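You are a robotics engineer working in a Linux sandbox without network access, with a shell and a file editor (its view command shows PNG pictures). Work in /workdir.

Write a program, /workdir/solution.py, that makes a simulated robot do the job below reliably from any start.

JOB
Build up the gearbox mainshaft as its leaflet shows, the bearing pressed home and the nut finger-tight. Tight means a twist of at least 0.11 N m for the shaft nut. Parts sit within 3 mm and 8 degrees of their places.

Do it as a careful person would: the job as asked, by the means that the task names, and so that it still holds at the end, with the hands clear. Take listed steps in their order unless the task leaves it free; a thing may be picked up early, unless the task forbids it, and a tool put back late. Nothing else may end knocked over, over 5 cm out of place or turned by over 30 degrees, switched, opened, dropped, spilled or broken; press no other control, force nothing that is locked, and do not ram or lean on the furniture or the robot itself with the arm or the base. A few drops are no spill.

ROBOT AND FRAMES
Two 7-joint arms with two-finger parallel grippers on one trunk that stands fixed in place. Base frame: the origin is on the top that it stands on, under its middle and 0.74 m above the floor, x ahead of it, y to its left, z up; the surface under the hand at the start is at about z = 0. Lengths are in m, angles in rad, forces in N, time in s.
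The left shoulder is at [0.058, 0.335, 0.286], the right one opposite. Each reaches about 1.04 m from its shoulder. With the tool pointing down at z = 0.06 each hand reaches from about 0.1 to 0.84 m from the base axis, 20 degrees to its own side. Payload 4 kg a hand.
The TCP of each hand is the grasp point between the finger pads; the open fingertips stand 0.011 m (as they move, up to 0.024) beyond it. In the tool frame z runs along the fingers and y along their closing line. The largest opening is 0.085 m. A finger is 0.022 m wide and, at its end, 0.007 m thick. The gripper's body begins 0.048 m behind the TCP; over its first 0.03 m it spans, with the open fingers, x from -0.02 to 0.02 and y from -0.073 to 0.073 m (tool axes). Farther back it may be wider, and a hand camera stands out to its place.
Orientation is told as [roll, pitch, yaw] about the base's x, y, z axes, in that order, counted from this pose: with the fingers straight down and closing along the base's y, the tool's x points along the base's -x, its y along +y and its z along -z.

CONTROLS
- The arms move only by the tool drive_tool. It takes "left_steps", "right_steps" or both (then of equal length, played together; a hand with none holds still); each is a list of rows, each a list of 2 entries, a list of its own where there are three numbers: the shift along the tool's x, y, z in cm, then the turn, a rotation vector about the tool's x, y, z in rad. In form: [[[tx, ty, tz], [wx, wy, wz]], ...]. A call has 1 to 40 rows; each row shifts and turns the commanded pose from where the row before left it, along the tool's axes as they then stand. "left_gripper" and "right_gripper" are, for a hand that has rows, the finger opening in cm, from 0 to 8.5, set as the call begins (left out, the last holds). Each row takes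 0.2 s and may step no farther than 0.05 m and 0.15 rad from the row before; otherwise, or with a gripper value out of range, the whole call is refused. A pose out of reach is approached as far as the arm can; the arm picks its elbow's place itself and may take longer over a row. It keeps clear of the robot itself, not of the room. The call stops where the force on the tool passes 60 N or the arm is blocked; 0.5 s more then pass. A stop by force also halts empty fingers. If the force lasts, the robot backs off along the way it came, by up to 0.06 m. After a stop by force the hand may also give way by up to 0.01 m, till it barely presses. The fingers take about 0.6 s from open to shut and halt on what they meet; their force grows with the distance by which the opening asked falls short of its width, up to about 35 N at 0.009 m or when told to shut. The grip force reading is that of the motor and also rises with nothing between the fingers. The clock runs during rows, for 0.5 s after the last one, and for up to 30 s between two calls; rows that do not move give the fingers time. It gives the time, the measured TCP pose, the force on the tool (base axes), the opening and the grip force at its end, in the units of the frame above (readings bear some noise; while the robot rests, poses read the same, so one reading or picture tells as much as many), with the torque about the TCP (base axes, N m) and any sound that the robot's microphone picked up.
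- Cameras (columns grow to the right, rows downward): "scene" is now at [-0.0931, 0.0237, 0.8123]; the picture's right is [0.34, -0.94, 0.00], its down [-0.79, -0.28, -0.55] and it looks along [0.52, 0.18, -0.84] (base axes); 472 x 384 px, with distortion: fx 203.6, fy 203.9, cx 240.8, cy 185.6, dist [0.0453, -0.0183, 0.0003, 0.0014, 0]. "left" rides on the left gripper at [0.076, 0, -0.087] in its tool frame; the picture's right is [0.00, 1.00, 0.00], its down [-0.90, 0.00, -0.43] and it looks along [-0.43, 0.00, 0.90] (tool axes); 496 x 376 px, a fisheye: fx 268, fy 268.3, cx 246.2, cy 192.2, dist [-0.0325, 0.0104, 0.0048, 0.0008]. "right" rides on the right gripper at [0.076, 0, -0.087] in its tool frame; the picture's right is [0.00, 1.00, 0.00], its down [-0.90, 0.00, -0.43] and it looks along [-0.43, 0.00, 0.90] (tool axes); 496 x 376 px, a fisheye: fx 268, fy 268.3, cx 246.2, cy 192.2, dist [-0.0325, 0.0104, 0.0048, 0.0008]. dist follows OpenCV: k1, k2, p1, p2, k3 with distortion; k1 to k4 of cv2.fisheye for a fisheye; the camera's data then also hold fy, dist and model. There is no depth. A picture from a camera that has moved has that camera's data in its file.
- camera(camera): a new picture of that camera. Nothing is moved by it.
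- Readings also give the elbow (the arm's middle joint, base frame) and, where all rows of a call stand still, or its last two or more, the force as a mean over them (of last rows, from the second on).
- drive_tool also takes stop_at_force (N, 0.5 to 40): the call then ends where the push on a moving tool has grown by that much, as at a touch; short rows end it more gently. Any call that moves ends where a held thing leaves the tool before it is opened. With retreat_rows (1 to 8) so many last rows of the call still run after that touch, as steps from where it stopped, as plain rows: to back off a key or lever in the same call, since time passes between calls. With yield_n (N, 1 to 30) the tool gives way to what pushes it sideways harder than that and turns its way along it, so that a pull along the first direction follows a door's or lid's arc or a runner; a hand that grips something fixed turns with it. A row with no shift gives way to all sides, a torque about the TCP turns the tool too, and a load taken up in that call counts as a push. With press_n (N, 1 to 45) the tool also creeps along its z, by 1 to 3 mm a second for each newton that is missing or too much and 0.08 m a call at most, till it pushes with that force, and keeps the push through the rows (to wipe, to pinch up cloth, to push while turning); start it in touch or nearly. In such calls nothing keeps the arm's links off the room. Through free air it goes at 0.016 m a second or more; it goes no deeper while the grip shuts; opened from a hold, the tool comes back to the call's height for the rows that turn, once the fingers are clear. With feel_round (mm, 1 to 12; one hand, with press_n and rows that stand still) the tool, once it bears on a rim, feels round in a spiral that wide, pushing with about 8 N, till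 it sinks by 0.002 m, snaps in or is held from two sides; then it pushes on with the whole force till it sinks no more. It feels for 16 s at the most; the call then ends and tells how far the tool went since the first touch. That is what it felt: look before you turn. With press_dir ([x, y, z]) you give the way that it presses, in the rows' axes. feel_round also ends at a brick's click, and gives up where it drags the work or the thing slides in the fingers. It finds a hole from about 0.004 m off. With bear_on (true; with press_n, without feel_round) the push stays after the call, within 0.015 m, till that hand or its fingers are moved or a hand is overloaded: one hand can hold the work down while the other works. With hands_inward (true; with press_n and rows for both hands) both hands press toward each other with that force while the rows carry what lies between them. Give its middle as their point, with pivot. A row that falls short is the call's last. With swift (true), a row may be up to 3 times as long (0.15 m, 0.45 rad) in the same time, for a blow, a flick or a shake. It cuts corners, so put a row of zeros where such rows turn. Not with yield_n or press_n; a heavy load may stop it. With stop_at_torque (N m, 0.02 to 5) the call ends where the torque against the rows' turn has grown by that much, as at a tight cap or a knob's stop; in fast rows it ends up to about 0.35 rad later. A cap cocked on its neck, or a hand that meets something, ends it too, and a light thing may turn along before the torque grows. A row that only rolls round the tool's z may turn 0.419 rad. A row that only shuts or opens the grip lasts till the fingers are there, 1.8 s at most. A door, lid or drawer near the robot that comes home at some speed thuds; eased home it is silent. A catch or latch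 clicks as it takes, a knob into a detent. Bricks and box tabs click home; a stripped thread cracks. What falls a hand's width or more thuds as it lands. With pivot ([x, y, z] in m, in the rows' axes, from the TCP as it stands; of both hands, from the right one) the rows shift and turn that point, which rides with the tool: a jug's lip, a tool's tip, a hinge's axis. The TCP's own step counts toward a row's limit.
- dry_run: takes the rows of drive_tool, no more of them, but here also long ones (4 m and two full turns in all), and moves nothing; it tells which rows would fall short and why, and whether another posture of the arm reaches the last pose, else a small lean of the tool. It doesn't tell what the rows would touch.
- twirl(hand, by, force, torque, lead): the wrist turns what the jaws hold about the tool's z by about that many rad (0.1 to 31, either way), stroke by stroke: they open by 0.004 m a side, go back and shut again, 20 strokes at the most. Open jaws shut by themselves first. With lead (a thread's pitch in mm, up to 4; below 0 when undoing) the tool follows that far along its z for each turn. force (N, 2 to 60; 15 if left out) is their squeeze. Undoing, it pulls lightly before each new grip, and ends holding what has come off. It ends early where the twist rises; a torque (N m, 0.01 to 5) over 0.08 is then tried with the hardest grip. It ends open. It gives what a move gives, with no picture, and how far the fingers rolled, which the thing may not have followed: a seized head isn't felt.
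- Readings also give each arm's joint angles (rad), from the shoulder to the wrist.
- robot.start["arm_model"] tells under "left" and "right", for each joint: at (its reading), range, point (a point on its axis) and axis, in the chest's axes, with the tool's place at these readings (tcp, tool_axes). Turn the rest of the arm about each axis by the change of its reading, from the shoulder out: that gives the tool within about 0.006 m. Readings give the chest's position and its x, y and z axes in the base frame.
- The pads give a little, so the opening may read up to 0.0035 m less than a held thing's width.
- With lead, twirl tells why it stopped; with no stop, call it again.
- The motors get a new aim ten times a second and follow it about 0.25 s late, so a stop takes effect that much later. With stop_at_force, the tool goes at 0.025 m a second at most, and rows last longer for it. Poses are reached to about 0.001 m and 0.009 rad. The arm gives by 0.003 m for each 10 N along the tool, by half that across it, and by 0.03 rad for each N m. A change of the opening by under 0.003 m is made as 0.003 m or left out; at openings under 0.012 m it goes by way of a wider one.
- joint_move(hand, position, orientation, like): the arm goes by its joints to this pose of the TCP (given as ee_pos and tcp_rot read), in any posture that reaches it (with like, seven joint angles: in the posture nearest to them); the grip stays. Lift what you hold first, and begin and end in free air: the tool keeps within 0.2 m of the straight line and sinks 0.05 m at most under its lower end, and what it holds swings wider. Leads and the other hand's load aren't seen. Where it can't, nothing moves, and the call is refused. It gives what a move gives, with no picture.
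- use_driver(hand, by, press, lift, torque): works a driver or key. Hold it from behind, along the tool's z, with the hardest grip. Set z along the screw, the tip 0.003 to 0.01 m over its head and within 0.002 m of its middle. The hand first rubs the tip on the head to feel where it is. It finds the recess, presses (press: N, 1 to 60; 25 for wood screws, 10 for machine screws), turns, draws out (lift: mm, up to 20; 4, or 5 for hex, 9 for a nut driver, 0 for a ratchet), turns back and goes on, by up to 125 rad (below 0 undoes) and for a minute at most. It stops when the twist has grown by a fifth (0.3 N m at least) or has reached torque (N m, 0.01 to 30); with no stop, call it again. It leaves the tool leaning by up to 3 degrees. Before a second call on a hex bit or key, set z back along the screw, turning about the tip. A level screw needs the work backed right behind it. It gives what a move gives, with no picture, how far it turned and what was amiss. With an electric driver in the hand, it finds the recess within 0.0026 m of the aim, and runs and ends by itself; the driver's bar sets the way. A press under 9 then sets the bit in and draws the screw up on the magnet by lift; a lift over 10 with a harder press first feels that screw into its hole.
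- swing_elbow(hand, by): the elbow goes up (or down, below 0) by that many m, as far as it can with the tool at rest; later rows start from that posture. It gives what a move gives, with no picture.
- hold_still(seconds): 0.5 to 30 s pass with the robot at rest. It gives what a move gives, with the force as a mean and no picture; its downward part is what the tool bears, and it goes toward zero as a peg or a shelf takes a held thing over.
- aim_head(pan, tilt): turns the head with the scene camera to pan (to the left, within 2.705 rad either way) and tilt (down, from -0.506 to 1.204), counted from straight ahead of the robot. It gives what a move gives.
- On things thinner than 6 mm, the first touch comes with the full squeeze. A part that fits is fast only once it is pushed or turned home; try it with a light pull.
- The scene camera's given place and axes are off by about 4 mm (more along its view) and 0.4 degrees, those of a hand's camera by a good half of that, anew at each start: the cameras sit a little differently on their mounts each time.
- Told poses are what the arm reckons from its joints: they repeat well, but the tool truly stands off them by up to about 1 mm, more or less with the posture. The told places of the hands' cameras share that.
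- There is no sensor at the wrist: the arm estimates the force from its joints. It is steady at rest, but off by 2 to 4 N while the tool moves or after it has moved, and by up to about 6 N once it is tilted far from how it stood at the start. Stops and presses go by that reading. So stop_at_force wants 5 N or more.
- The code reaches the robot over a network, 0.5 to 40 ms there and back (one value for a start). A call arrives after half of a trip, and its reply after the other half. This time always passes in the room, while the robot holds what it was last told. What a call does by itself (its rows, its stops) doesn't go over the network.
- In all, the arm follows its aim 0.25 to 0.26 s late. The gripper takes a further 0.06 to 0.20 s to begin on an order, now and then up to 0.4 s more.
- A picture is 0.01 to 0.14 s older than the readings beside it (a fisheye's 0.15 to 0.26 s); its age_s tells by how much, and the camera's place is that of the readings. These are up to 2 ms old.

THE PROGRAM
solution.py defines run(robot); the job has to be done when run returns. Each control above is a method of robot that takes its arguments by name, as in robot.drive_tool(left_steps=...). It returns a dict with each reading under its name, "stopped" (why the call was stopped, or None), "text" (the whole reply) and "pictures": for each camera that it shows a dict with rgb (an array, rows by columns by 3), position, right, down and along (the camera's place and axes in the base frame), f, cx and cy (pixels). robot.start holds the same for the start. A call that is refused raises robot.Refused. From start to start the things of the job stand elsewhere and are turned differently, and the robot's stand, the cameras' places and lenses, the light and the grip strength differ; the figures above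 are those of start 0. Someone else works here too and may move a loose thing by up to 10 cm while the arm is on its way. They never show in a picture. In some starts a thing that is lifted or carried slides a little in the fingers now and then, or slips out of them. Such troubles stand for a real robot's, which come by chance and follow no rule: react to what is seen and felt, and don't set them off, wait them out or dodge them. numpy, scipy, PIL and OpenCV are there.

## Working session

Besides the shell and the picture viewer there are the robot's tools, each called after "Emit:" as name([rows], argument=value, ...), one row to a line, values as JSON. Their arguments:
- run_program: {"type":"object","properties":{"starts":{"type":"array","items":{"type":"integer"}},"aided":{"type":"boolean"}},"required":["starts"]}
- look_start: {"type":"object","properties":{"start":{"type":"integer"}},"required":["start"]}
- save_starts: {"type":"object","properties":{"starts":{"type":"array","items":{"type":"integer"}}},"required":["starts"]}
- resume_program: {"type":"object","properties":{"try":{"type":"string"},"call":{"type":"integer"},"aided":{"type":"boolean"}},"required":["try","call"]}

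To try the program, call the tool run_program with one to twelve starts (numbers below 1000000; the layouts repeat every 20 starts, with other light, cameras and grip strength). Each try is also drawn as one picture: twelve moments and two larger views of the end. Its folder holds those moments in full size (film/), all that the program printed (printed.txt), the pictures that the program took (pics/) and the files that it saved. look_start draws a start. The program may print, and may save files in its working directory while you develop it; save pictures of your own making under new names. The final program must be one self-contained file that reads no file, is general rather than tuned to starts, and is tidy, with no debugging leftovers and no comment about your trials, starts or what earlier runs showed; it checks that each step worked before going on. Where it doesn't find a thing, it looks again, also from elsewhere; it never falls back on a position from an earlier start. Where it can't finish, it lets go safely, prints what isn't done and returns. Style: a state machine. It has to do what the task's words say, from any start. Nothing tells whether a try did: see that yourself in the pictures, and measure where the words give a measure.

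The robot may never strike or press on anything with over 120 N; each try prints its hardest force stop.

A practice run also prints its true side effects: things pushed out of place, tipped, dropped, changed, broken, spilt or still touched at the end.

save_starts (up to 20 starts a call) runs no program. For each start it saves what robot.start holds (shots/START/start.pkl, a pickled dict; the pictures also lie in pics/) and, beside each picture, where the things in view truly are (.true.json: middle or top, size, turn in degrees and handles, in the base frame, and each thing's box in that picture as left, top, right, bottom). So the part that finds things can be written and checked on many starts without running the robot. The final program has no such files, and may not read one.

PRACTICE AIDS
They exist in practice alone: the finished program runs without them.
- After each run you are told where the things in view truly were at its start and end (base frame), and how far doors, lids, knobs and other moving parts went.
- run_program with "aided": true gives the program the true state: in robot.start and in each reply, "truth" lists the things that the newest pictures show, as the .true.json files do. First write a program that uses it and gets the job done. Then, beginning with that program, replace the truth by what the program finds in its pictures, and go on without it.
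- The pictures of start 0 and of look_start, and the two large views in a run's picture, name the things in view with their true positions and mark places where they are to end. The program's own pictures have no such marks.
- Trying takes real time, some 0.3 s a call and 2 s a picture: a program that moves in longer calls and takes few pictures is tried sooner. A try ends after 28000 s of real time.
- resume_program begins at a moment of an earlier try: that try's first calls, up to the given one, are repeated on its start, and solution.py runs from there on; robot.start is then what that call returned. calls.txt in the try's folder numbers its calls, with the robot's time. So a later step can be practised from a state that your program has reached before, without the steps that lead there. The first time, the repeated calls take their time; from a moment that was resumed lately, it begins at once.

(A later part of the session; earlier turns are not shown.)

```bash
cd /workdir; cat dev/p4_find.py
```

```text
class Slab:
    """A flat rectangle that parts lie on or lean against: the mat, or the plate of the shaft's stand."""

    def __init__(self, centre, half, turn, base, top):
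        self.centre, self.half, self.axes = np.r_[centre[:2], 0.0], half, rotation(UP * turn)
        self.top, self.thickness = top, top - base

    def margins(self, points):
        return np.moveaxis(np.abs((points - self.centre) @ self.axes[:, :2]) - self.half, -1, 0)

    def off(self, points):
        """How far points lie outside the edge; below 0 inside it."""
        return np.maximum(*self.margins(points))

    def outward(self, point):
        """The way out over the edge that is nearest to a point."""
        way = self.axes[:, np.argmax(self.margins(point))]
        return way * np.sign(way @ (point - self.centre))

    def propping(self, kind, spots):
        """For each spot, the lean of a part there that rests on the edge and on the ground beside it."""
        off, tilt = self.off(spots), 0.3
        for _ in range(6):
            run = off - kind.height / 2 * np.sin(tilt) + kind.radius * np.cos(tilt)
            tilt = np.minimum(np.arctan2(self.thickness, run), 1.0)
        return np.cross(UP, self.outward(spots.mean(0))) * tilt[:, None]

    def unpropped(self, kind, tops, axis):
        """How far the underside of a leaning part is from lying on the edge."""
        feet = tops - kind.height * axis
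        outward, off = self.outward(feet[0]), self.off(feet)
        height = feet[:, 2] + off * (axis @ outward) / axis[:, 2] - self.top
        return (np.abs(height) + kind.radius * np.abs(axis @ np.cross(UP, outward))
                + np.maximum(np.abs(off) - kind.radius, 0.0) + (axis @ outward < 0.15))


class Bench:
    """What a survey shows from above: the mat, where things stand, how high they may be, and which are new."""
    STEP, LEVELS = 0.002, (0.012, 0.022, 0.034, 0.05, 0.07, 0.095, 0.125, 0.16, 0.21)

    def __init__(self, views, known, handled=False):
        self.views, self.plate = views, None
        middle = np.mean([view.origin[1] for view in views])
        self.cells = np.stack(np.meshgrid(np.arange(-0.06, 0.8, self.STEP), middle + np.arange(-0.7, 0.7, self.STEP),
                                          MAT_TOP, indexing="ij"), -1)[:, :, 0]
        seen = np.array([view.shows(self.cells) for view in views])
        bare, mat = np.moveaxis([sample(view.ground, view.project(self.cells)) for view in views], -1, 0)[:2] * seen
        self.clutter = (1 - (bare.max(0) + bare.sum(0) / np.maximum(seen.sum(0), 1)) / 2).astype(np.float32)
        self.surveyed = seen.any(0)
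        green = np.uint8((mat.max(0) > 0.5) & ((bare - mat).max(0) < 0.5))
        points = self.cells[largest_patch(cv2.morphologyEx(green, cv2.MORPH_OPEN, disc(3)))]
        centre, size, turn = cv2.minAreaRect(np.float32(1000 * points[:, :2]))
        self.mat = Slab(np.array(centre) / 1000, np.array(size) / 2000 + 0.001, np.radians(turn), 0.0, MAT_TOP)
        self.floors, self.novelty = MAT_TOP * (self.mat.off(self.cells) < 0), np.zeros_like(self.clutter)
        if known:
            self.novelty[known.plate.off(self.cells) < 0] = 0.25 * handled
            was_bare = known.under(cv2.dilate(known.clutter, disc(2)), self.cells) < 0.45
            self.novelty[(self.clutter > 0.6) & was_bare & self.surveyed] = 1.0
        self.heights = np.full(self.cells.shape[:2], TALLEST, np.float32)
        for view in views:
            self.carve(view)

    def carve(self, view):
        """Nothing stands as high as a point through which the bare ground is seen."""
        for level in self.LEVELS:
            unknown = self.heights > level
            points = self.cells[unknown] + UP * (level - MAT_TOP)
            clear = view.shows(points) & (sample(view.ground, view.project(points))[:, 0] > 0.5)
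            self.heights[unknown] = np.where(clear, level * (level > MAT_TOP), self.heights[unknown])

    def remove(self, part):
        """Takes a part off the maps; a peg that it was perched on stays."""
        emptied = self.around(part.centre, part.kind.radius + 0.004) & (self.heights < TALLEST)
        self.heights[emptied] = self.surveyed[emptied] = self.novelty[:] = 0
        self.clutter[emptied] = 0.5 * (part.gap(part.top[None], part.axes[None])[0] > 0.004)

    def around(self, place, radius):
        return apart(self.cells, place) < radius

    def under(self, layer, points):
        """The values of a map at the cells under these points."""
        row, column = (np.clip((points[..., i] - self.cells[0, 0, i]) / self.STEP + 0.5, 0, layer.shape[i] - 1)
                       for i in (0, 1))
        return layer[row.astype(int), column.astype(int)]

    def floor(self, points):
        return self.under(self.floors, points)

    def add_plate(self, shaft, turn):
        self.plate = Slab(shaft, 0.051, turn, MAT_TOP, PLATE_TOP)
        self.floors[self.plate.off(self.cells) < 0] = PLATE_TOP

    def views_of(self, place):
        """The nearest views of a place, without those in which something stands in the way."""
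        showing = [view for view in self.views if view.shows(place)]
        showing.sort(key=lambda view: np.linalg.norm(view.origin - place))
        around = place + np.vstack([ring(0.02), ring(0.035)])
        bare = [sample(view.ground, view.project(around))[:, 0].mean() for view in showing]
        return [view for view, share in zip(showing, bare) if share >= 0.7 * max(bare) - 0.1][:3]

    def remoteness(self, points):
        """A penalty for places far from the mat, where the parts of other kits lie."""
        return 3 * np.maximum(self.mat.off(points) - 0.15, 0.0)

    def roundness(self, radius):
        """How much each cell looks like the middle of a free-standing thing of this radius."""
        inner, outer = (np.float32(disc(r / self.STEP)) for r in (radius, radius + 0.008))
        body, both = (cv2.filter2D(self.clutter, -1, kernel) for kernel in (inner, outer))
        return (body / inner.sum() - (both - body) / (outer.sum() - inner.sum())) * self.surveyed

    def places(self, kind, count):
        """The places that look most like a part of this kind."""
        score = self.roundness(kind.radius) + blur(self.novelty, 0.4 * kind.radius / self.STEP)
        score -= self.remoteness(self.cells)
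        likely = score > 0.06
        tops = self.cells[likely] + UP * (self.floor(self.cells[likely]) + kind.height - MAT_TOP)[:, None]
        total, weight = np.zeros(len(tops)), np.full(len(tops), 0.3)
        for view in self.views:
            shown = view.shows(tops)
            if shown.any():
                total[shown] += kind.outline.match([view], tops[shown], np.eye(3), True)
                weight[shown] += 1
        score[likely] += 1.5 * np.maximum(total / weight, 0.0)
        peaks = likely & (score == cv2.dilate(score, disc(7)))
        return self.cells[peaks][np.argsort(-score[peaks])[:count]]


def find_stand(bench, guess):
    """The place of the shaft's tip, the turn of its plate and their match, from the plate's outline."""
    def merits(rows, coarse=False):
        tips = np.c_[rows[:, :2], np.full(len(rows), SHAFT_TOP)]
        return PLATE.match(views, tips, rotation(rows[:, 2:] * UP), coarse)

    views = bench.views_of(np.r_[guess[:2], MAT_TOP]) or bench.views
    rows = np.array([[*place, turn] for place in guess[:2] + lattice(0.012, 0.003)
                     for turn in np.arange(-7, 8) * np.pi / 30])
    fits = [climb(merits, row, [0.002, 0.002, 0.03]) for row in rows[np.argsort(-merits(rows, True))[:4]]]
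    row, merit = max(fits, key=lambda fit: fit[1])
    return np.r_[row[:2], SHAFT_TOP], row[2], merit


def find_tip(views, guess):
    """The middle of the shaft's end face, and its match."""
    def merits(rows, coarse=False):
        return TIP.match(views, rows, np.eye(3), coarse) - 30 * np.abs(rows[:, 2] - SHAFT_TOP)

    spots = np.r_[guess[:2], SHAFT_TOP] + lattice(0.007, 0.001, 3)
    return climb(merits, spots[merits(spots, True).argmax()], [0.0005, 0.0005, 0.001])


def match_on_shaft(kind, view, shaft, foot):
    """How well a view shows a part on the shaft with its foot at about a height."""
    tops = [shaft + [*shift, foot + rise + kind.height - SHAFT_TOP]
            for shift in lattice(0.001, 0.001) for rise in np.arange(-2, 4) * 0.001]
    return max(kind.outline.match([view], np.array(tops), rotation(turn * UP)).max()
               for turn in np.arange(0, kind.period + 1e-6, 0.045))


def pose_axes(values):
    """Axes from rows of lean about x, lean about y and turn."""
    return rotation(values * [1, 1, 0]) @ rotation(values * UP)


class Sighting:
    """The pose of a part that fits some views best, searched for round a place."""

    def __init__(self, kind, views, bench, place, reach):
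        self.kind, self.views, self.bench = kind, views, bench
        self.slab = min(bench.mat, bench.plate, key=lambda slab: abs(slab.off(place)))
        self.step = np.mean([np.linalg.norm(view.origin - place) for view in views]) / 130
        self.spots = np.c_[place[:2] + lattice(reach, self.step), np.zeros(len(lattice(reach, self.step)))]
        self.novelty = min(2 * bench.under(bench.novelty, place + ring(0.5 * kind.radius)).mean(), 1.0)
        self.least = kind.least * (1 - 0.5 * self.novelty)
        starts = [self.scan([np.zeros(3)], 1, lift) for lift in {0.0, kind.perch}]
        starts.append(self.scan(np.vstack([ring(tilt, count=12)[1:] for tilt in (0.22, 0.44, 0.7)]), 2))
        if abs(self.slab.off(place)) < kind.radius + reach:
            starts.append(self.scan([self.slab.propping(kind, self.spots)], 1))
        if kind.radius < 1.4 * kind.height and kind is not UPTURNED:
            starts.append(self.scan(ring(kind.lying_tilt, count=24)[1:], 2))
        fits = [self.refine(row) for row in np.vstack(starts)]
        self.fits = [(row, merit, self.doubt(row)) for row, merit in fits]  #DBG
        self.merit, values = max(((merit - self.doubt(row), row) for row, merit in fits), key=lambda fit: fit[0])
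        self.values = values  #DBG
        self.top, self.axes, self.tilt = values[:3], pose_axes(values[3:]), np.linalg.norm(values[3:5])
        self.centre = self.top - kind.height / 2 * self.axes[:, 2]
        self.promise = self.merit + 0.4 * self.novelty - bench.remoteness(self.centre)

    def stood_at(self, spot):
        """The same part, upright on a spot."""
        part = copy(self)
        part.top, part.centre = spot + UP * self.kind.height, spot + UP * self.kind.height / 2
        part.axes, part.tilt = np.eye(3), 0.0
        return part

    def flipped(self):
        """The same part, told from its other end."""
        part = copy(self)
        part.kind = UPTURNED if self.kind is DOUBLE else self.kind
        part.top, part.axes, part.tilt = 2 * self.centre - self.top, self.axes * [1, -1, -1], np.pi - self.tilt
        return part

    @property
    def lying(self):
        return self.axes[2, 2] < LYING

    def faces(self, view):
        """Whether a view shows enough of the part's top to tell its pose."""
        return not self.lying and self.axes[:, 2] @ unit(view.origin - self.top) > 0.45

    def vanished(self, view):
        """Whether a view shows next to none of the part's edges, or bare ground in its stead."""
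        pose = [view], self.top[None], self.axes[None]
        return self.faces(view) and self.kind.outline.match(*pose)[0] < 0.12 or self.kind.see_through(*pose)[0] > 0.6

    def gap(self, tops, axes):
        """How far a part's lowest point is above the ground."""
        hull = tops[:, None] + self.kind.hull @ np.swapaxes(axes, -1, -2)
        return (hull[..., 2] - self.bench.floor(hull)).min(1) - 0.002 * np.hypot(*axes[:, :2, 2].T)

    def merits(self, rows, coarse=False):
        kind, tops, axes = self.kind, rows[:, :3], pose_axes(rows[:, 3:])
        gap, axis = self.gap(tops, axes), axes[:, :, 2]
        afloat = np.maximum(np.maximum(-gap, gap - kind.perch) - self.step / 2, 0.0)
        misfit = 20 * afloat + kind.radius / 0.04 * kind.see_through(self.views, tops, axes)
        if axis[0, 2] < LYING:
            misfit += 0.3 * np.abs(axis[:, 2] - np.cos(kind.lying_tilt))
            return kind.match_lying(self.views, tops, axes, coarse) - misfit
        if rows[0, 3:5].any():
            misfit += np.clip(20 * (self.slab.unpropped(kind, tops, axis) - 0.0015), 0.0, 0.07)
        facing = np.mean([axis @ unit(view.origin - tops[0]) for view in self.views], 0)
        return kind.outline.match(self.views, tops, axes, coarse) - misfit - np.maximum(0.35 - facing, 0.0) * 3

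    def scan(self, leans, count, lift=0.0):
        """The best few poses at rest on the spots, one for each lean."""
        best = []
        for lean in leans:
            rows = np.c_[self.spots, lean + 0 * self.spots]
            axes = pose_axes(rows[:, 3:])
            rows[:, :3] += self.kind.height / 2 * axes[:, :, 2]
            rows[:, 2] += lift - self.gap(rows[:, :3], axes)
            merits = self.merits(rows, True)
            best.append((merits.max(), rows[merits.argmax()]))
        return [row for _, row in sorted(best, key=lambda start: -start[0])[:count]]

    def refine(self, row):
        lean = 0.05 * row[3:5].any()
        spread = np.array([self.step / 2, self.step / 2, 0.0015, lean, lean, 0.0])
        row, _ = climb(lambda rows: self.merits(rows, True), row, spread, 4)
        if self.kind.period:
            turns = np.arange(0, self.kind.period, min(self.kind.period / 6, 0.04))
            rows = row + np.outer(turns, [0, 0, 0, 0, 0, 1])
            row, spread[5] = rows[self.merits(rows).argmax()], 0.04
        return climb(self.merits, row, 0.7 * spread)

    def doubt(self, row):
        """What speaks against a pose besides its edges: a rim that is missing, a bright bore, the colour, a crowd."""
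        kind, axes = self.kind, pose_axes(row[3:])

        def seen(layer, radius, depth=0.0, plane=axes):
            points = row[:3] - depth * axes[:, 2] + ring(radius) @ plane.T
            return np.array([sample(getattr(view, layer), view.project(points)) for view in self.views])

        if axes[2, 2] < LYING:
            skin, doubt = seen("rgb", 0.3 * kind.height, kind.height / 2, np.eye(3)), 0.2 - 0.12 * self.novelty
            halo = seen("ground", np.hypot(kind.radius, kind.height / 2) + 0.004, kind.height / 2, np.eye(3))
        else:
            skin = seen("rgb", kind.face)
            halo = np.maximum(*[seen("ground", kind.radius + 0.005, depth) for depth in (0.0, kind.height)])
            glow = np.mean(tint(seen("rgb", 0.003).mean(1))[:, 2] - halo[..., 2].mean(1))
            doubt = 0.6 * kind.outline.unevenness(self.views, row[:3], axes)
            doubt += 0.5 * max(glow + 0.2, 0.0) * (not kind.perch)
        off_colour = np.linalg.norm(tint(skin.mean(1)).mean(0)[:2] - kind.colour)
        allowed = 0.035 + 40 * self.step + 0.25 * np.linalg.norm(kind.colour) + 0.1 * (1 - axes[2, 2])
        doubt += 1.5 * max(off_colour - allowed, 0.0)
        return doubt + 0.25 * (1 - halo[..., 0].mean())
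```

```bash
cd /workdir; grep -v SLID runs/037_start230/debug.txt | awk '/11 seal sleeve/{f=1} f' | head -90 | cut -c1-200
```

```text
[11 seal sleeve] choose t=658 real=717 pic=81 mem=366
     candidates [0.41, 0.29, 0.09, 0.09, 0.06]
[11 seal sleeve] inspect t=658 real=725 pic=81 mem=366
     tried 3
     grasp left [0.151 0.315 0.025] heading 0.0 tilt -0.6  lean 0.6 cost 10.5
     from [0.193 0.388 0.12 ] cost 0.0 effort 4.616
     look merit 0.33 [0.139 0.315 0.004] tilt 0 err [-0.7 -0.5 -0.8] true tilt 0
     SETBACK something else lies there
[11 seal sleeve] choose t=680 real=738 pic=82 mem=366
[11 seal sleeve] inspect t=680 real=738 pic=82 mem=366
     grasp left [0.347 0.113 0.037] heading -1.83 tilt 0.0  lean 0.0 cost 2.3
     from [0.42  0.132 0.073] cost 0.0 effort 1.067
     look merit 0.23 [0.349 0.111 0.022] tilt 30 err [ 208.6 -205.    16.5] true tilt 0
     SETBACK something else lies there
[11 seal sleeve] survey t=685 real=743 pic=83 mem=366
     stand [0.365 0.249 0.196] 0.002 0.458 [0.355 0.25  0.   ] [0.14  0.268]
[11 seal sleeve] choose t=715 real=769 pic=91 mem=387
     candidates [(0.1, 1.0), 0.13, (0.02, 1.0), 0.08, 0.06]
[11 seal sleeve] inspect t=715 real=774 pic=91 mem=387
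     grasp left [0.436 0.735 0.028] heading 0.98 tilt -0.8  lean 0.47 cost 100.4
     from [0.45  0.673 0.094] cost 0.003 effort 3.759
     look merit -0.34 [0.435 0.753 0.012] tilt 90 err [295.5 436.5   7.2] true tilt 0
     SETBACK something else lies there
[11 seal sleeve] choose t=731 real=782 pic=92 mem=387
[11 seal sleeve] inspect t=731 real=782 pic=92 mem=387
     grasp left [0.295 0.641 0.027] heading 2.62 tilt 0.0  lean 0.0 cost 4.5
     from [0.361 0.603 0.065] cost 0.0 effort 0.784
     look merit 0.09 [0.294 0.636 0.011] tilt 41 err [154.  320.2   5.8] true tilt 0
     SETBACK something else lies there
[11 seal sleeve] choose t=737 real=786 pic=93 mem=387
[11 seal sleeve] inspect t=737 real=786 pic=93 mem=387
     grasp left [0.743 0.472 0.029] heading 1.61 tilt -1.6  lean 0.27 cost 121.2
     tried 1
     from [0.705 0.539 0.084] cost 0.9 effort 4.119
     look merit -0.44 [0.744 0.459 0.011] tilt 90 err [603.7 143.4   6.3] true tilt 0
     SETBACK has been moved
[11 seal sleeve] survey t=748 real=794 pic=94 mem=387
     stand [0.364 0.252 0.196] -0.015 0.519 [0.354 0.251 0.   ] [0.269 0.141]
[11 seal sleeve] choose t=777 real=818 pic=102 mem=426
     candidates [0.08, 0.08, 0.06, 0.41, 0.02]
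[11 seal sleeve] inspect t=777 real=825 pic=102 mem=426
     grasp left [0.461 0.481 0.041] heading -1.34 tilt 1.2  lean 0.37 cost 7.3
     from [0.385 0.483 0.075] cost 0.0 effort 1.145
     look merit -0.06 [0.46  0.484 0.024] tilt 90 err [319.9 167.7  19.1] true tilt 0
     SETBACK something else lies there
[11 seal sleeve] choose t=795 real=834 pic=103 mem=426
[11 seal sleeve] inspect t=795 real=834 pic=103 mem=426
     grasp left [0.416 0.638 0.027] heading 3.14 tilt 0.0  lean 0.0 cost 3.0
     from [0.342 0.618 0.065] cost 0.0 effort 1.345
     look merit 0.12 [0.416 0.636 0.01 ] tilt 37 err [275.7 319.6   5.5] true tilt 0
     SETBACK something else lies there
[11 seal sleeve] choose t=801 real=839 pic=104 mem=426
[11 seal sleeve] inspect t=801 real=839 pic=104 mem=426
     grasp left [ 0.41  -0.192  0.027] heading -2.88 tilt -0.4  lean 0.4 cost 28.1
     from [ 0.354 -0.152  0.193] cost 0.284 effort 3.44
     look merit -0.09 [ 0.417 -0.192  0.012] tilt 90 err [ 277.5 -508.1    7.2] true tilt 0
     SETBACK something else lies there
[11 seal sleeve] survey t=810 real=845 pic=105 mem=426
     ! [0.533 0.564 0.359]  ['left hand out of reach, approached as far as the arm can: row 15 (row 15: joint 1 at its end (1 is at the shoulder); short by 0.012 m and 0.017 rad)']
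     ! [0.533 0.565 0.36 ]  ['left hand out of reach, approached as far as the arm can: row 2 (row 2: joint 1 at its end (1 is at the shoulder); short by 0.035 m and 0.052 rad)']
     ! [0.533 0.565 0.36 ]  ['left hand out of reach, approached as far as the arm can: row 2 (row 2: joint 1 at its end (1 is at the shoulder); short by 0.035 m and 0.052 rad)']
     unwind left [0.533 0.565 0.36 ] [-3.06, -0.848, -1.482, 1.101, -1.044, 1.883, 0.44]
     unwound [0.28  0.851 0.379] [-1.14, 0.667, 0.105, 0.672, -0.068, 1.808, 0.033] None
     stand [0.365 0.249 0.196] 0.001 0.487 [0.355 0.249 0.   ] [0.269 0.14 ]
[11 seal sleeve] choose t=847 real=874 pic=113 mem=427
     candidates [(0.06, 1.0), 0.08, 0.06, 0.39, 0.02]
[11 seal sleeve] inspect t=847 real=880 pic=113 mem=427
     grasp left [0.436 0.728 0.031] heading -1.43 tilt -0.8  lean 0.38 cost 27.0
     from [0.436 0.772 0.293] cost 0.0 effort 5.739
     look merit 0.25 [0.443 0.74  0.013] tilt 90 err [303.1 423.6   7.6] true tilt 0
[11 seal sleeve] approach t=864 real=888 pic=114 mem=427
     grasp left [0.442 0.734 0.031] heading 0.44 tilt -1.4  lean 0.31 cost 50.4
     hover merit 0.25 [0.443 0.74  0.013] tilt 90 err [303.1 423.6   7.6] true tilt 0
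     grasp left [0.442 0.734 0.031] heading 0.44 tilt -1.4  lean 0.31 cost 50.4
[11 seal sleeve] take t=870 real=893 pic=115 mem=427
     SETBACK a finger met something
[11 seal sleeve] inspect t=876 real=895 pic=115 mem=427
     grasp left [0.445 0.735 0.031] heading 0.46 tilt 1.6  lean 0.26 cost 48.5
     from [0.394 0.688 0.066] cost 0.0 effort 0.901
     look merit -0.09 [0.445 0.748 0.011] tilt 90 err [304.8 432.3   6.3] true tilt 0
     SETBACK something else lies there
[11 seal sleeve] choose t=880 real=900 pic=116 mem=427
[11 seal sleeve] inspect t=880 real=900 pic=116 mem=427
     grasp left [0.46  0.43  0.042] heading 1.6 tilt 1.2  lean 0.4 cost 7.6
     from [0.461 0.342 0.077] cost 0.0 effort 0.896
     look merit -0.04 [0.46  0.421 0.024] tilt 89 err [320.2 104.7  18.8] true tilt 0
     SETBACK something else lies there
[11 seal sleeve] choose t=886 real=906 pic=117 mem=427
[11 seal sleeve] inspect t=886 real=906 pic=117 mem=427
     grasp left [0.462 0.086 0.043] heading 1.42 tilt 1.2  lean 0.37 cost 7.4
```

```bash
cd /workdir/dev; cat zv.py; cat z16.py; sed -n 1,163p p2_kinds.py
```

```text
from dsx import *
exec(src('p2_kinds','p4_find'))
KN={k.name:k for k in KINDS}
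def draw(v,k,values,half=0.04,n=260,c=None):
    top=values[:3]; uv=v.project(top if c is None else c); r=half/np.linalg.norm(top-v.origin)*268; z=n/2/r
    M=np.array([[z,0,n/2-z*uv[0]],[0,z,n/2-z*uv[1]]]); im=cv2.warpAffine(v.rgb,M,(n,n),flags=cv2.INTER_CUBIC)
    im=np.clip(im*min(2,150/im.mean()),0,255).astype(np.uint8)
    if k:
        for p in v.project(top+k.outline.lines[0]@pose_axes(values[3:]).T)[::2]:
            q=(M@np.r_[p,1]).round().astype(int); cv2.circle(im,(int(q[0]),int(q[1])),0,(255,0,255),-1)
    return im
def vw(e): P,T,_=e['tcp']; return View(e['pic'],P+T@e['eye'],T@HAND_CAMERA_AXES,(P,T))
def bench_of(V,known=None,shaft=None):
    B=Bench(V,known)
    l=B.cells.reshape(-1,3)[np.argmax(B.roundness(0.056)*B.floor(B.cells))] if not known else known.plate.centre
    tip,turn,m=find_stand(B,l); B.add_plate(tip,turn); B.tip,B.match=tip,m
    return B
def cached_bench(d,L):
    f=f'/tmp/bench_{d}.pkl'
    if not os.path.exists(f):
        B=bench_of([vw(e) for e in L if e['state'] in('survey0','survey')][:8]); B.views=[]; B.cells=B.cells.astype(np.float32); pickle.dump(B,open(f,'wb'))
    return pickle.load(open(f,'rb'))
KN['double sliding gearU']=UPTURNED
from zv import *
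ims=[]
for d,kind,c in (('036_start230',SLEEVE,[0.14,0.316,0.005]),('036_start221',NUT,[0.533,0.027,0.006])):
    L=log(d); B=bench_of([vw(e) for e in L if e['state']=='survey'][:8]); c=np.array(c)
    for e in L:
        if e['state']=='inspect' and 'sight' in e and e['sight'][0]==kind.name and np.linalg.norm(e['sight'][1][:2]-c[:2])<0.01:
            v=vw(e)
            for k in (SLEEVE,NUT):
                S=Sighting(k,[v],B,c,0.004); print(d,k.name,round(S.merit,2),round(S.tilt,2),[(round(float(m),2),round(float(x),2)) for _,m,x in S.fits][:2])
                ims.append(draw(v,k,S.values,0.03,200))
            ims.append(draw(v,None,S.values,0.03,200))
n=len(ims); ims+=[ims[0]*0]*(-n%6)
cv2.imwrite('/workdir/pics/m.png',np.vstack([np.hstack(ims[i:i+6]) for i in range(0,len(ims),6)])[...,::-1])
def pairwise(items):
    return zip(items, items[1:])


def ring(radius, z=0.0, count=24):
    """A closed polyline round the z axis; the radius is a number or a function of the angle."""
    angle = np.linspace(0, 2 * np.pi, count + 1)
    radius = radius(angle) if callable(radius) else radius
    return np.stack([radius * np.cos(angle), radius * np.sin(angle), z + 0 * angle], -1)


def circle(radius, depth=0.0, weight=1.0):
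    """A rim, in mm: its exact line, a line that holds at any turn, and the weights of the two."""
    return ring(radius, -depth, 48), ring(radius, -depth, 20), weight, weight


def toothed(root, tip, teeth, depth=0.0, weight=1.0, narrow=0.0):
    def radius(angle):
        return middle + (tip - middle) * np.clip(30 / teeth * (np.cos(teeth * angle) - narrow), -1, 1)

    middle = (root + tip) / 2
    exact = ring(radius, -depth, max(6 * teeth, 96))
    return exact, ring(middle, -depth, 36), weight, weight * (-0.7 if tip - root > 2 else 1)


def hexagon(flats):
    exact = ring(lambda a: flats / 2 / np.cos(a % (np.pi / 3) - np.pi / 6), 0, 48)
    return exact, ring(0.52 * flats, 0, 20), 1.0, 1.0


def edge(start, end):
    line = np.linspace(start, end, 12)[1:-1]
    return line, line, 1.0, 1.0


class Outline:
    """Rims strung into one polyline, with a weight for each piece of it."""

    def __init__(self, rims):
        self.lines, self.weights = [], []
        self.main_rims = [rim[0] / 1000 for rim in rims if rim[2] >= 1]
        for coarse in (0, 1):
            lines = [rim[coarse] for rim in rims]
            weights = np.concatenate([np.r_[np.full(len(line) - 1, rim[2 + coarse] / (len(line) - 1)), 0]
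                                      for line, rim in zip(lines, rims)])[:-1]
            self.lines.append(np.vstack(lines) / 1000)
            self.weights.append(weights / np.abs(weights).sum())

    def match(self, views, tops, axes, coarse=False):
        """The mean match over the views, for each of many poses."""
        axes, matches = np.broadcast_to(axes, (len(tops), 3, 3)), []
        for batch in (slice(first, first + 200) for first in range(0, len(tops), 200)):
            lines = tops[batch, None] + self.lines[coarse] @ np.swapaxes(axes[batch], 1, 2)
            matches.append(np.mean([view.follows(lines, coarse) @ self.weights[coarse] for view in views], 0))
        return np.concatenate(matches)

    def unevenness(self, views, top, axes):
        """How far the match of the weakest main rim falls below that of them all."""
        matches = [np.mean([view.follows(top + rim @ axes.T) for view in views]) for rim in self.main_rims]
        return np.mean(matches) - min(matches)


class Kind:
    """A kind of part. Sizes are given in mm; its poses are those of the middle of its top face.

    face is a radius at which that face shows its colour, least the merit that a close look has to reach,
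    period the turn (degrees) after which it looks the same, perch how high it may lie on its like,
    bite how far the fingers take it from the top, drums its cylinders (radius, depth from, depth to).
    """

    def __init__(self, name, radius, height, face, colour, least, rims, period=0, perch=0, bite=13, drums=None):
        self.name, self.radius, self.height, self.face = name, radius / 1000, height / 1000, face / 1000
        self.outline, self.period, self.colour = Outline(rims), np.radians(period), colour
        self.least, self.perch, self.bite = least, perch / 1000, min(bite, height - 1) / 1000
        self.drums = np.array(drums or [(radius, 0, height)]) / 1000
        self.grip, self.opening = 2 * self.drums[0, 0], 2 * self.radius + 0.013
        widening, length = (self.drums[-1] - self.drums[0])[:2]
        self.lying_tilt = np.pi / 2 + np.arctan2(widening, length)
        rims = [(radius, depth) for radius, *depths in self.drums for depth in depths]
        self.hull = np.vstack([ring(r - 0.002, -depth, 12)[1:] for r, depth in rims + [(self.face, self.height)]])
        self.body = np.vstack([ring(r - 0.003, -depth, 12)[1:] for r, depth in rims])

    def see_through(self, views, tops, axes):
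        """The share of bare ground that shows where the part would be; yellow metal may pass for the bench's wood."""
        points = tops[:, None] + self.body @ np.swapaxes(axes, -1, -2)
        layer = int(self.colour in (GOLD, BRONZE))
        return np.mean([sample(view.ground, view.project(points))[..., layer] for view in views], (0, 2))

    def match_lying(self, views, tops, axes, coarse):
        """The match of a part on its side: the ends and flanks of its drums have to show, and its teeth as stripes."""
        axis, half_ring, scores = axes[:, None, :, 2], ring(1.0, count=20)[:11], []
        for view, (radius, *depths) in product(views, self.drums):
            side = np.cross(axis, tops[:, None] - view.origin)
            side /= np.linalg.norm(side, axis=-1, keepdims=True)
            near_half = half_ring[:, :1] * side + half_ring[:, 1:2] * np.cross(axis, side)
            arcs = tops[:, None] + radius * near_half - np.linspace(*depths, 6)[:, None, None, None] * axis
            ends = view.follows(arcs[[0, -1]], coarse).mean(2)
            stripes = view.follows(np.moveaxis(arcs, 0, 2), coarse).mean(2).T
            rims = np.vstack([ends, stripes[[0, -1]]])
            scores.append(0.6 * rims.mean(0, keepdims=True) + 0.7 * stripes[1:-1].mean(0) if self in SPLINED else rims)
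        scores = np.reshape(scores, (len(views), -1, len(tops))).mean(0)
        return (scores.mean(0) + scores.min(0)) / 2


STEEL, BRASS, GOLD, BRONZE, RED = (0.01, -0.05), (0.05, -0.16), (0.13, -0.32), (0.12, -0.45), (0.72, -0.08)
SPLINES, DOGS = toothed(8.8, 10.3, 6), toothed(14.5, 17.4, 6, 0, 0.8, narrow=0.28)
COLLAR = Kind("thrust collar", 16, 6, 13.5, STEEL, 0.34, [circle(10.8), circle(16)], perch=7)
BUSH = Kind("bronze bush", 13, 15, 11.7, BRONZE, 0.2, [circle(10.6), circle(12.8), circle(13, 15, 0.4)])
GOLDEN = Kind("large golden gear", 29, 14, 20, GOLD, 0.25,
              [circle(13.3, 0, 0.3), circle(15), circle(18.3, 0, 0.3), circle(22.2, 0, 0.5), toothed(25.6, 29.5, 27)],
              period=360 / 27)
BLACK = Kind("black gear", 26, 14, 16, STEEL, 0.25,
             [circle(13.3, 1, 0.3), circle(15), circle(17.8, 0, 0.4), circle(19.2, 0, 0.4), toothed(22.4, 26.2, 24)],
             period=15)
DOUBLE = Kind("double sliding gear", 25, 34, 12.4, STEEL, 0.0,
              [SPLINES, DOGS, toothed(17.6, 20.8, 18, 4, 0.6), toothed(21.5, 25.2, 22, 20)],
              period=180, drums=[(20.7, 4, 14), (24.7, 20, 30)])
UPTURNED = Kind("double sliding gear", 25, 34, 12.4, STEEL, 0.0, [SPLINES, DOGS, toothed(21.5, 25.2, 22, 4, 1.6)],
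                period=180, drums=[(24.7, 4, 14), (20.7, 20, 30)])
SMALL = Kind("small splined gear", 19, 14, 13, STEEL, 0.4, [SPLINES, toothed(15.3, 19.3, 16)], period=180)
BEARING = Kind("ball bearing", 21, 11, 14.3, RED, 0.3, [circle(7.7), circle(10.9), circle(17.6), circle(21.1)])
SLEEVE = Kind("seal sleeve", 11.5, 10, 9.6, STEEL, 0.25,
              [circle(6, 0, -0.3), circle(8.1), circle(11.4), circle(11.5, 10, 0.4)])
NUT = Kind("shaft nut", 12, 11, 8.8, BRASS, 0.33, [circle(6.3), circle(7.3, 0, 0.3), hexagon(21.6)],
           period=60, bite=7)
KINDS = (COLLAR, BUSH, GOLDEN, BLACK, DOUBLE, SMALL, BEARING, SLEEVE, NUT)  #DBG
SPLINED = (DOUBLE, SMALL)
TIP = Outline([circle(6), circle(7.5, 14, 0.5), circle(6, 14, 0.25)])
PLATE = Outline([edge(*ends) for ends in pairwise(ring(52 * 2 ** 0.5, -170, 8)[[1, 3, 5, 7, 1]])])
PAD = np.array([[8.95, 50.5, 0.6], [8.95, 50.6, 9.6], [8.95, 42.5, 9.6], [-10.15, 42.5, 9.6], [-10.15, 42.25, -18.4]])
OPEN_PADS = Outline([edge(*ends) for side in (-1, 1) for ends in pairwise(PAD * [1, side, 1])])


def climb(merit, start, spread, rounds=8, count=90):
    """The values near start with the most merit; merit takes many rows of values at once."""
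    random, free = np.random.default_rng(0), np.array(spread) > 0
    best = np.array(start, float)
    mean, shape = best[free], np.diag(np.array(spread)[free])
    for _ in range(rounds):
        rows = np.tile(best, (count, 1))
        rows[1:, free] = mean + random.normal(size=(count - 1, len(mean))) @ shape
        merits = merit(rows)
        elite = rows[np.argsort(-merits)[:count // 6]]
        best, mean = elite[0], elite[:, free].mean(0)
        shape = np.linalg.cholesky(0.25 * shape.T @ shape + np.cov(elite[:, free].T)).T
    return best, merits.max()


def lattice(reach, step, size=2):
    span = np.arange(-int(reach / step), int(reach / step) + 1) * step
    points = np.stack(np.meshgrid(*[span] * size), -1).reshape(-1, size)
    return points[np.linalg.norm(points, axis=1) <= reach]


def find_eye(pictures):
    """Where a hand's camera truly sits, from the open pads in its pictures."""
    mean = dict(pictures[0], rgb=np.mean([picture["rgb"] for picture in pictures], 0))
    view = View(mean, HAND_CAMERA, HAND_CAMERA_AXES)
    shifts = lattice(0.011, 0.0008, 3)
    start = shifts[OPEN_PADS.match([view], shifts, np.eye(3), True).argmax()]
    return HAND_CAMERA - climb(lambda rows: OPEN_PADS.match([view], rows, np.eye(3)), start, [0.0006] * 3)[0]
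```

```bash
cd /workdir/dev; sed -n 232,300p p6_job.py; cat p5_plan.py
```

```text
    def plan_grasp(self, arms, steadiness=0.15):
        """The best way for one of the arms to take the part; steadiness weighs against turning the hand.

        After a finger has met something, every other try is made with the fingers less far open.
        """
        part, kind = self.part, self.part.kind
        clearance, opening = Clearance(self.bench, self.shaft, part), kind.opening - 0.008 * (self.bumps % 2)
        options = grasp_options(part) + (grasp_options(part.flipped()) if part.lying else [])
        positions, axes, costs = (np.array([option[i] for option in options]) for i in range(3))
        hovers = positions - 0.06 * axes[:, :, 2]
        costs += 0.1 * clearance.cost(positions, axes, kind.grip)
        for places, share in ((positions, 1.0), ((positions + hovers) / 2, 0.5), (hovers, 0.5)):
            costs += share * clearance.cost(places, axes, opening)
        ranked = []
        for arm in arms:
            effort = 0.4 * (arm is not self.arm) + 2 * (not self.works_over_shaft(arm))
            effort += 20 * max(apart(part.centre, arm.shoulder) - 0.6, 0.0)
            turning = steadiness * np.linalg.norm(axes - arm.axes, axis=(1, 2))
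            ranked += [(cost, i, arm) for i, cost in enumerate(costs + effort + turning) if cost < BARRED]
        plan = self.first_playable(clearance, ((arm, [(hovers[i], axes[i]), (positions[i], axes[i])], i)
                                               for _, i, arm in sorted(ranked, key=lambda entry: entry[0])))
        if not plan:
            return None
        i = plan[2]
        say("grasp", self.arm.side, positions[i], "heading", round(split_axes(axes[i])[0], 2), "tilt", round(Hold.after_closing(options[i][3], positions[i], axes[i]).tilt, 2), "U" * (options[i][3].kind is UPTURNED), "lean", round(np.arccos(min(1, -axes[i][2, 2])), 2), "cost", round(costs[i], 1))  #DBG
        return Grasp(positions[i], axes[i], hovers[i], opening, options[i][3], clearance)

    def approach(self):
        """Hovers over the part, and measures it again from there."""
        arm, close_view, view = self.arm, self.part.views[0], None
        for steadiness in (0.15, 1.0, 3.0, 9.0):
            self.grasp = grasp = self.plan_grasp([arm], steadiness)
            if not grasp:
                return self.setback("out of this hand's reach", self.inspect)
            away, turn = np.linalg.norm(grasp.hover - arm.position), np.linalg.norm(grasp.axes - arm.axes)
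            if view and away < 0.02 and turn < 0.4:
                return self.take
            line = arm.line(grasp.hover, grasp.axes) + [(grasp.hover, grasp.axes)]
            crowding = grasp.clearance.cost(*map(np.array, zip(*line)), arm.opening).max()
            if crowding < 1 and away < 0.15 and turn < 1.5 and arm.can_play(line):
                arrived = arm.drive(line, opening=grasp.opening)
            else:
                arrived = self.travel(grasp.clearance, grasp.hover, grasp.axes, opening=grasp.opening)
            if not arrived:
                return self.setback("the way to it is barred", self.inspect)
            view = arm.look()
            seen = self.sight([close_view, view], self.part.centre, 0.005) if self.part.faces(view) else self.part
            say("hover", *against_truth(seen))  #DBG
            if seen.vanished(view):
                return self.doubt("is not as it was seen")
            self.part = seen
        return self.doubt("its pose stays unsure")

    def take(self):
        """Feels down to the part, grips it and lifts it."""
        arm, grasp, kind = self.arm, self.grasp, self.grasp.part.kind
        along = grasp.axes[:, 2]
        arm.move(grasp.position - 0.045 * along, grasp.axes, 0.015)
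        arm.move(grasp.position - 0.022 * along, grasp.axes, 0.015)
        if arm.feel(grasp.position - 0.01 * along, grasp.axes):
            arm.feel(grasp.position, grasp.axes)
        if (grasp.position - arm.position) @ along > 0.003:
            for side in (-1, 1):
                tip = arm.position + arm.axes @ [0.0, side * (grasp.opening / 2 + 0.004), fingertip(grasp.opening)]
                self.bench.clutter[self.bench.around(tip, 0.008)] = 1.0
            arm.move(grasp.hover, grasp.axes, 0.015)
            self.bumps += 1
            return self.setback("a finger met something", self.inspect)
        arm.wait(opening=0.0)
Grasp = namedtuple("Grasp", "position axes hover opening part clearance")


def hand_points(opening):
    """Points on the fingers, the gripper's body, the camera and the wrist, in tool axes."""
    tip, inner = fingertip(opening), opening / 2
    flanks = [(0.011, inner + thickness, tip - back) for thickness, back in
              ((0.0, 0.0), (0.004, 0.0), (0.008, 0.0), (0.0, 0.01), (0.009, 0.01), (0.013, 0.02))]
    flanks += [(0.016, inner + 0.022, tip - 0.035), (0.02, 0.02, -0.048)]
    flanks += [(0.02, max(inner + 0.03, 0.06), z) for z in (-0.048, -0.063, -0.078)]
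    points = [(x, side * y, z) for width, y, z in flanks for side in (-1, 1) for x in (-width, 0.0, width)]
    points += [(x, y, z) for x in (0.05, 0.076, 0.1) for y in (-0.024, 0.0, 0.024) for z in (-0.075, -0.11)]
    return np.vstack([points] + [ring(0.046, z, 10)[1:] for z in np.arange(-0.3, -0.07, 0.03)])


class Clearance:
    """Rates poses of a hand by how near they come to what may stand on the bench."""

    def __init__(self, bench, shaft, spared=None):
        heights = np.maximum(bench.heights, np.float32(0.022) * (bench.clutter > 0.35))
        margins = bench.plate.margins(bench.cells)
        on_plate = margins.max(0) < 0.003
        heights[on_plate] = (PLATE_TOP + 0.006) * (margins.min(0)[on_plate] > -0.02)
        if spared:
            heights[bench.around(spared.centre, spared.kind.radius + 0.005) & (heights < TALLEST)] = 0.0
        along_edge = np.abs(bench.mat.off(bench.cells)) < 0.005
        heights[along_edge] = cv2.morphologyEx(heights, cv2.MORPH_OPEN, disc(2))[along_edge]
        heights[bench.around(shaft, 0.031)] = SHAFT_TOP + 0.004
        self.bench, self.shaft = bench, shaft
        self.maps = np.dstack([cv2.dilate(heights, disc(cells)) for cells in (0, 2, 5)])

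    def cost(self, positions, axes, opening):
        points = positions[:, None] + hand_points(opening) @ np.swapaxes(axes, 1, 2)
        heights = self.bench.under(self.maps, points)
        depths = np.clip((heights - points[..., 2:]) / 0.01, 0.0, 1.0) * (heights > 0)
        sunk = np.maximum(self.bench.floor(points) - points[..., 2], 0.0).max(1)
        at_shaft = (apart(points, self.shaft) < 0.02) & (points[..., 2] < SHAFT_TOP + 0.004)
        return depths.sum(1) @ (1.0, 0.25, 0.05) + 10000 * sunk + 2 * BARRED * at_shaft.any(1)

    def route(self, arm, position, axes):
        """A way to a pose that passes over everything tall."""
        poses = arm.route(position, axes, CARRY_HEIGHT)
        under = np.array([p + ring(0.06, count=8) for p, _ in poses])
        behind_mat = under[..., 0] > self.bench.mat.centre[0] + 0.15
        tall = behind_mat & (self.bench.under(self.maps[..., 2], under) >= TALLEST)
        return arm.route(position, axes, TALLEST + 0.045) if tall.any() else poses


class Hold:
    """How a part sits in a hand: its top's place in tool axes, the tool's tilt against its axis, and its turn."""

    def __init__(self, kind, top, tilt, turn):
        self.kind, self.top, self.tilt, self.turn = kind, top, tilt, turn
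        self.foot = top - kind.height * np.array([np.sin(tilt), 0.0, -np.cos(tilt)])

    @classmethod
    def after_closing(cls, part, position, axes):
        """The hold once the pads have centred a part and squared it up."""
        local = axes.T @ part.axes
        tilt = np.arctan2(local[0, 2], -local[2, 2])
        upright = tool_axes(0.0, tilt) @ local
        top = axes.T @ (part.top - position) * [1, 0, 1]
        return cls(part.kind, top, tilt, np.arctan2(upright[1, 0], upright[0, 0]))

    def remeasured(self, views):
        """The hold as the hand's own pictures show it, and their match."""
        views, believed = [view.from_hand() for view in views], np.r_[self.top, self.tilt, self.turn]

        def merits(rows, coarse=False):
            axes = rotation(-rows[:, 3:4] * [0, 1, 0]) @ tool_axes(0.0) @ rotation(rows[:, 4:] * UP)
            change = np.linalg.norm((rows - believed) / (0.005, 0.004, 0.01, 0.15, 1.0), axis=1)
            beyond_pads = np.maximum(rows[:, 2] + 0.002 - fingertip(self.kind.grip), 0.0)
            match = self.kind.outline.match(views, rows[:, :3], axes, coarse)
            return match - 0.15 * np.tanh(change) - 100 * beyond_pads

        slides = believed + [[x, 0.0, z, tilt, 0.0] for x, z in lattice(0.014, 0.0015)
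                             for tilt in np.arange(-3, 4) * 0.2]
        fits = []
        for start in (believed, *slides[np.argsort(-merits(slides, True))[:3]]):
            start, _ = climb(lambda rows: merits(rows, True), start, [0.001, 0.0003, 0.001, 0.05, 0.0], 4)
            fits.append(climb(merits, start, [0.0005, 0.0003, 0.0007, 0.03, 0.06 * bool(self.kind.period)]))
        values, match = max(fits, key=lambda fit: fit[1])
        return Hold(self.kind, values[:3], *values[3:]), match

    def pose(self, foot, heading):
        """The pose of the tool that has the part upright with its foot at a place."""
        axes = tool_axes(heading, self.tilt)
        return foot - axes @ self.foot, axes

    def resting(self, spot, heading):
        """The pose of the tool that puts the part down: to stand, or on its side if it is upside down."""
        kind, lean = self.kind, np.clip(self.tilt, *STEEPEST_LEANS)
        if kind is UPTURNED:
            lean = self.tilt - np.sign(self.tilt) * kind.lying_tilt
        axes = tool_axes(heading, lean)
        depth = -((kind.hull + kind.height / 2 * UP) @ rotation([0.0, self.tilt - lean, 0.0])[2]).min()
        return spot + depth * UP - axes @ (self.top + self.foot) / 2, axes


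def bites(part, tilt):
    """Ways to set the pads on a part: the depth under its top, and where the fingertips' middle is from there."""
    kind = part.kind
    if part.lying:
        return [(min(kind.height / 2, 0.007), np.array([0.0, 0.0, 0.0045]))]
    ways = [(kind.bite - (0.011 - abs(shift)) * abs(np.sin(tilt)) - shallower, np.array([shift, 0.0, 0.0]))
            for shift in {0.0, 0.007 * np.sign(tilt)} for shallower in (0.0, 0.002, 0.004)]
    return [(depth, offset) for depth, offset in ways if depth > 0.0025]


def grasp_options(part):
    """Poses from which the pads close across a part's diameter, each with how awkward it is."""
    kind, options, by_flats = part.kind, [], part.kind is NUT and not part.lying
    tilts = {*np.arange(-4, 6) / 5, *np.clip([-part.tilt, part.tilt], *STEEPEST_LEANS)}
    if part.lying or kind is UPTURNED:
        tilts = {sign * tilt for sign in (-1, 1) for tilt in ((0.8, 1.0, 1.2, 1.4, 1.6) if part.lying else (0.6, 0.8))}
    downhill = np.arctan2(-part.axes[2, 1], -part.axes[2, 0]) if part.tilt and not by_flats else 0.0
    for heading, tilt in product(downhill + np.arange(0, 2 * np.pi - 0.01, np.pi / (3 if by_flats else 12)), tilts):
        axes, tipping = part.axes @ tool_axes(heading, tilt), abs(tilt - np.clip(tilt, *STEEPEST_LEANS))
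        awkward = 2 * (tilt != 0) + abs(tilt) + 8 * (1 + axes[2, 2]) + (12 if kind is UPTURNED else 8 * tipping ** 2)
        for depth, offset in bites(part, tilt) if axes[2, 2] < -0.4 else ():
            position = part.top - depth * part.axes[:, 2] + axes @ (offset - UP * fingertip(kind.grip))
            options.append((position, axes, awkward + 0.016 / depth, part))
    return options
```

```bash
cd /workdir/dev; export OMP_NUM_THREADS=1 OPENBLAS_NUM_THREADS=1; sed -e "s/(('036_start230',SLEEVE,\[0.14,0.316,0.005\]),('036_start221',NUT,\[0.533,0.027,0.006\]))/(('037_start230',SLEEVE,[0.14,0.316,0.005]),('036_start230',SLEEVE,[0.14,0.316,0.005]),('036_start221',NUT,[0.533,0.027,0.006]))/" z16.py > z17.py; python z17.py
```

```text
037_start230 seal sleeve 0.33 0.0 [(0.44, 0.12), (0.39, 0.13)]
037_start230 shaft nut 0.56 0.0 [(0.58, 0.01), (0.54, 0.02)]
037_start230 seal sleeve 0.34 0.0 [(0.45, 0.11), (0.38, 0.12)]
037_start230 shaft nut 0.51 0.0 [(0.51, 0.01), (0.49, 0.01)]
036_start230 seal sleeve 0.45 0.0 [(0.53, 0.09), (0.46, 0.09)]
036_start230 shaft nut 0.52 0.0 [(0.53, 0.01), (0.51, 0.01)]
036_start230 seal sleeve 0.4 0.0 [(0.49, 0.09), (0.43, 0.1)]
036_start230 shaft nut 0.55 0.0 [(0.55, 0.0), (0.53, 0.02)]
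036_start230 seal sleeve 0.38 0.0 [(0.48, 0.1), (0.39, 0.08)]
036_start230 shaft nut 0.54 0.0 [(0.55, 0.01), (0.52, 0.02)]
036_start221 seal sleeve 0.16 0.46 [(0.28, 0.17), (0.27, 0.11)]
036_start221 shaft nut 0.29 0.0 [(0.38, 0.09), (0.38, 0.11)]
036_start221 seal sleeve 0.16 0.43 [(0.3, 0.17), (0.28, 0.12)]
036_start221 shaft nut 0.36 0.0 [(0.45, 0.09), (0.37, 0.1)]
```

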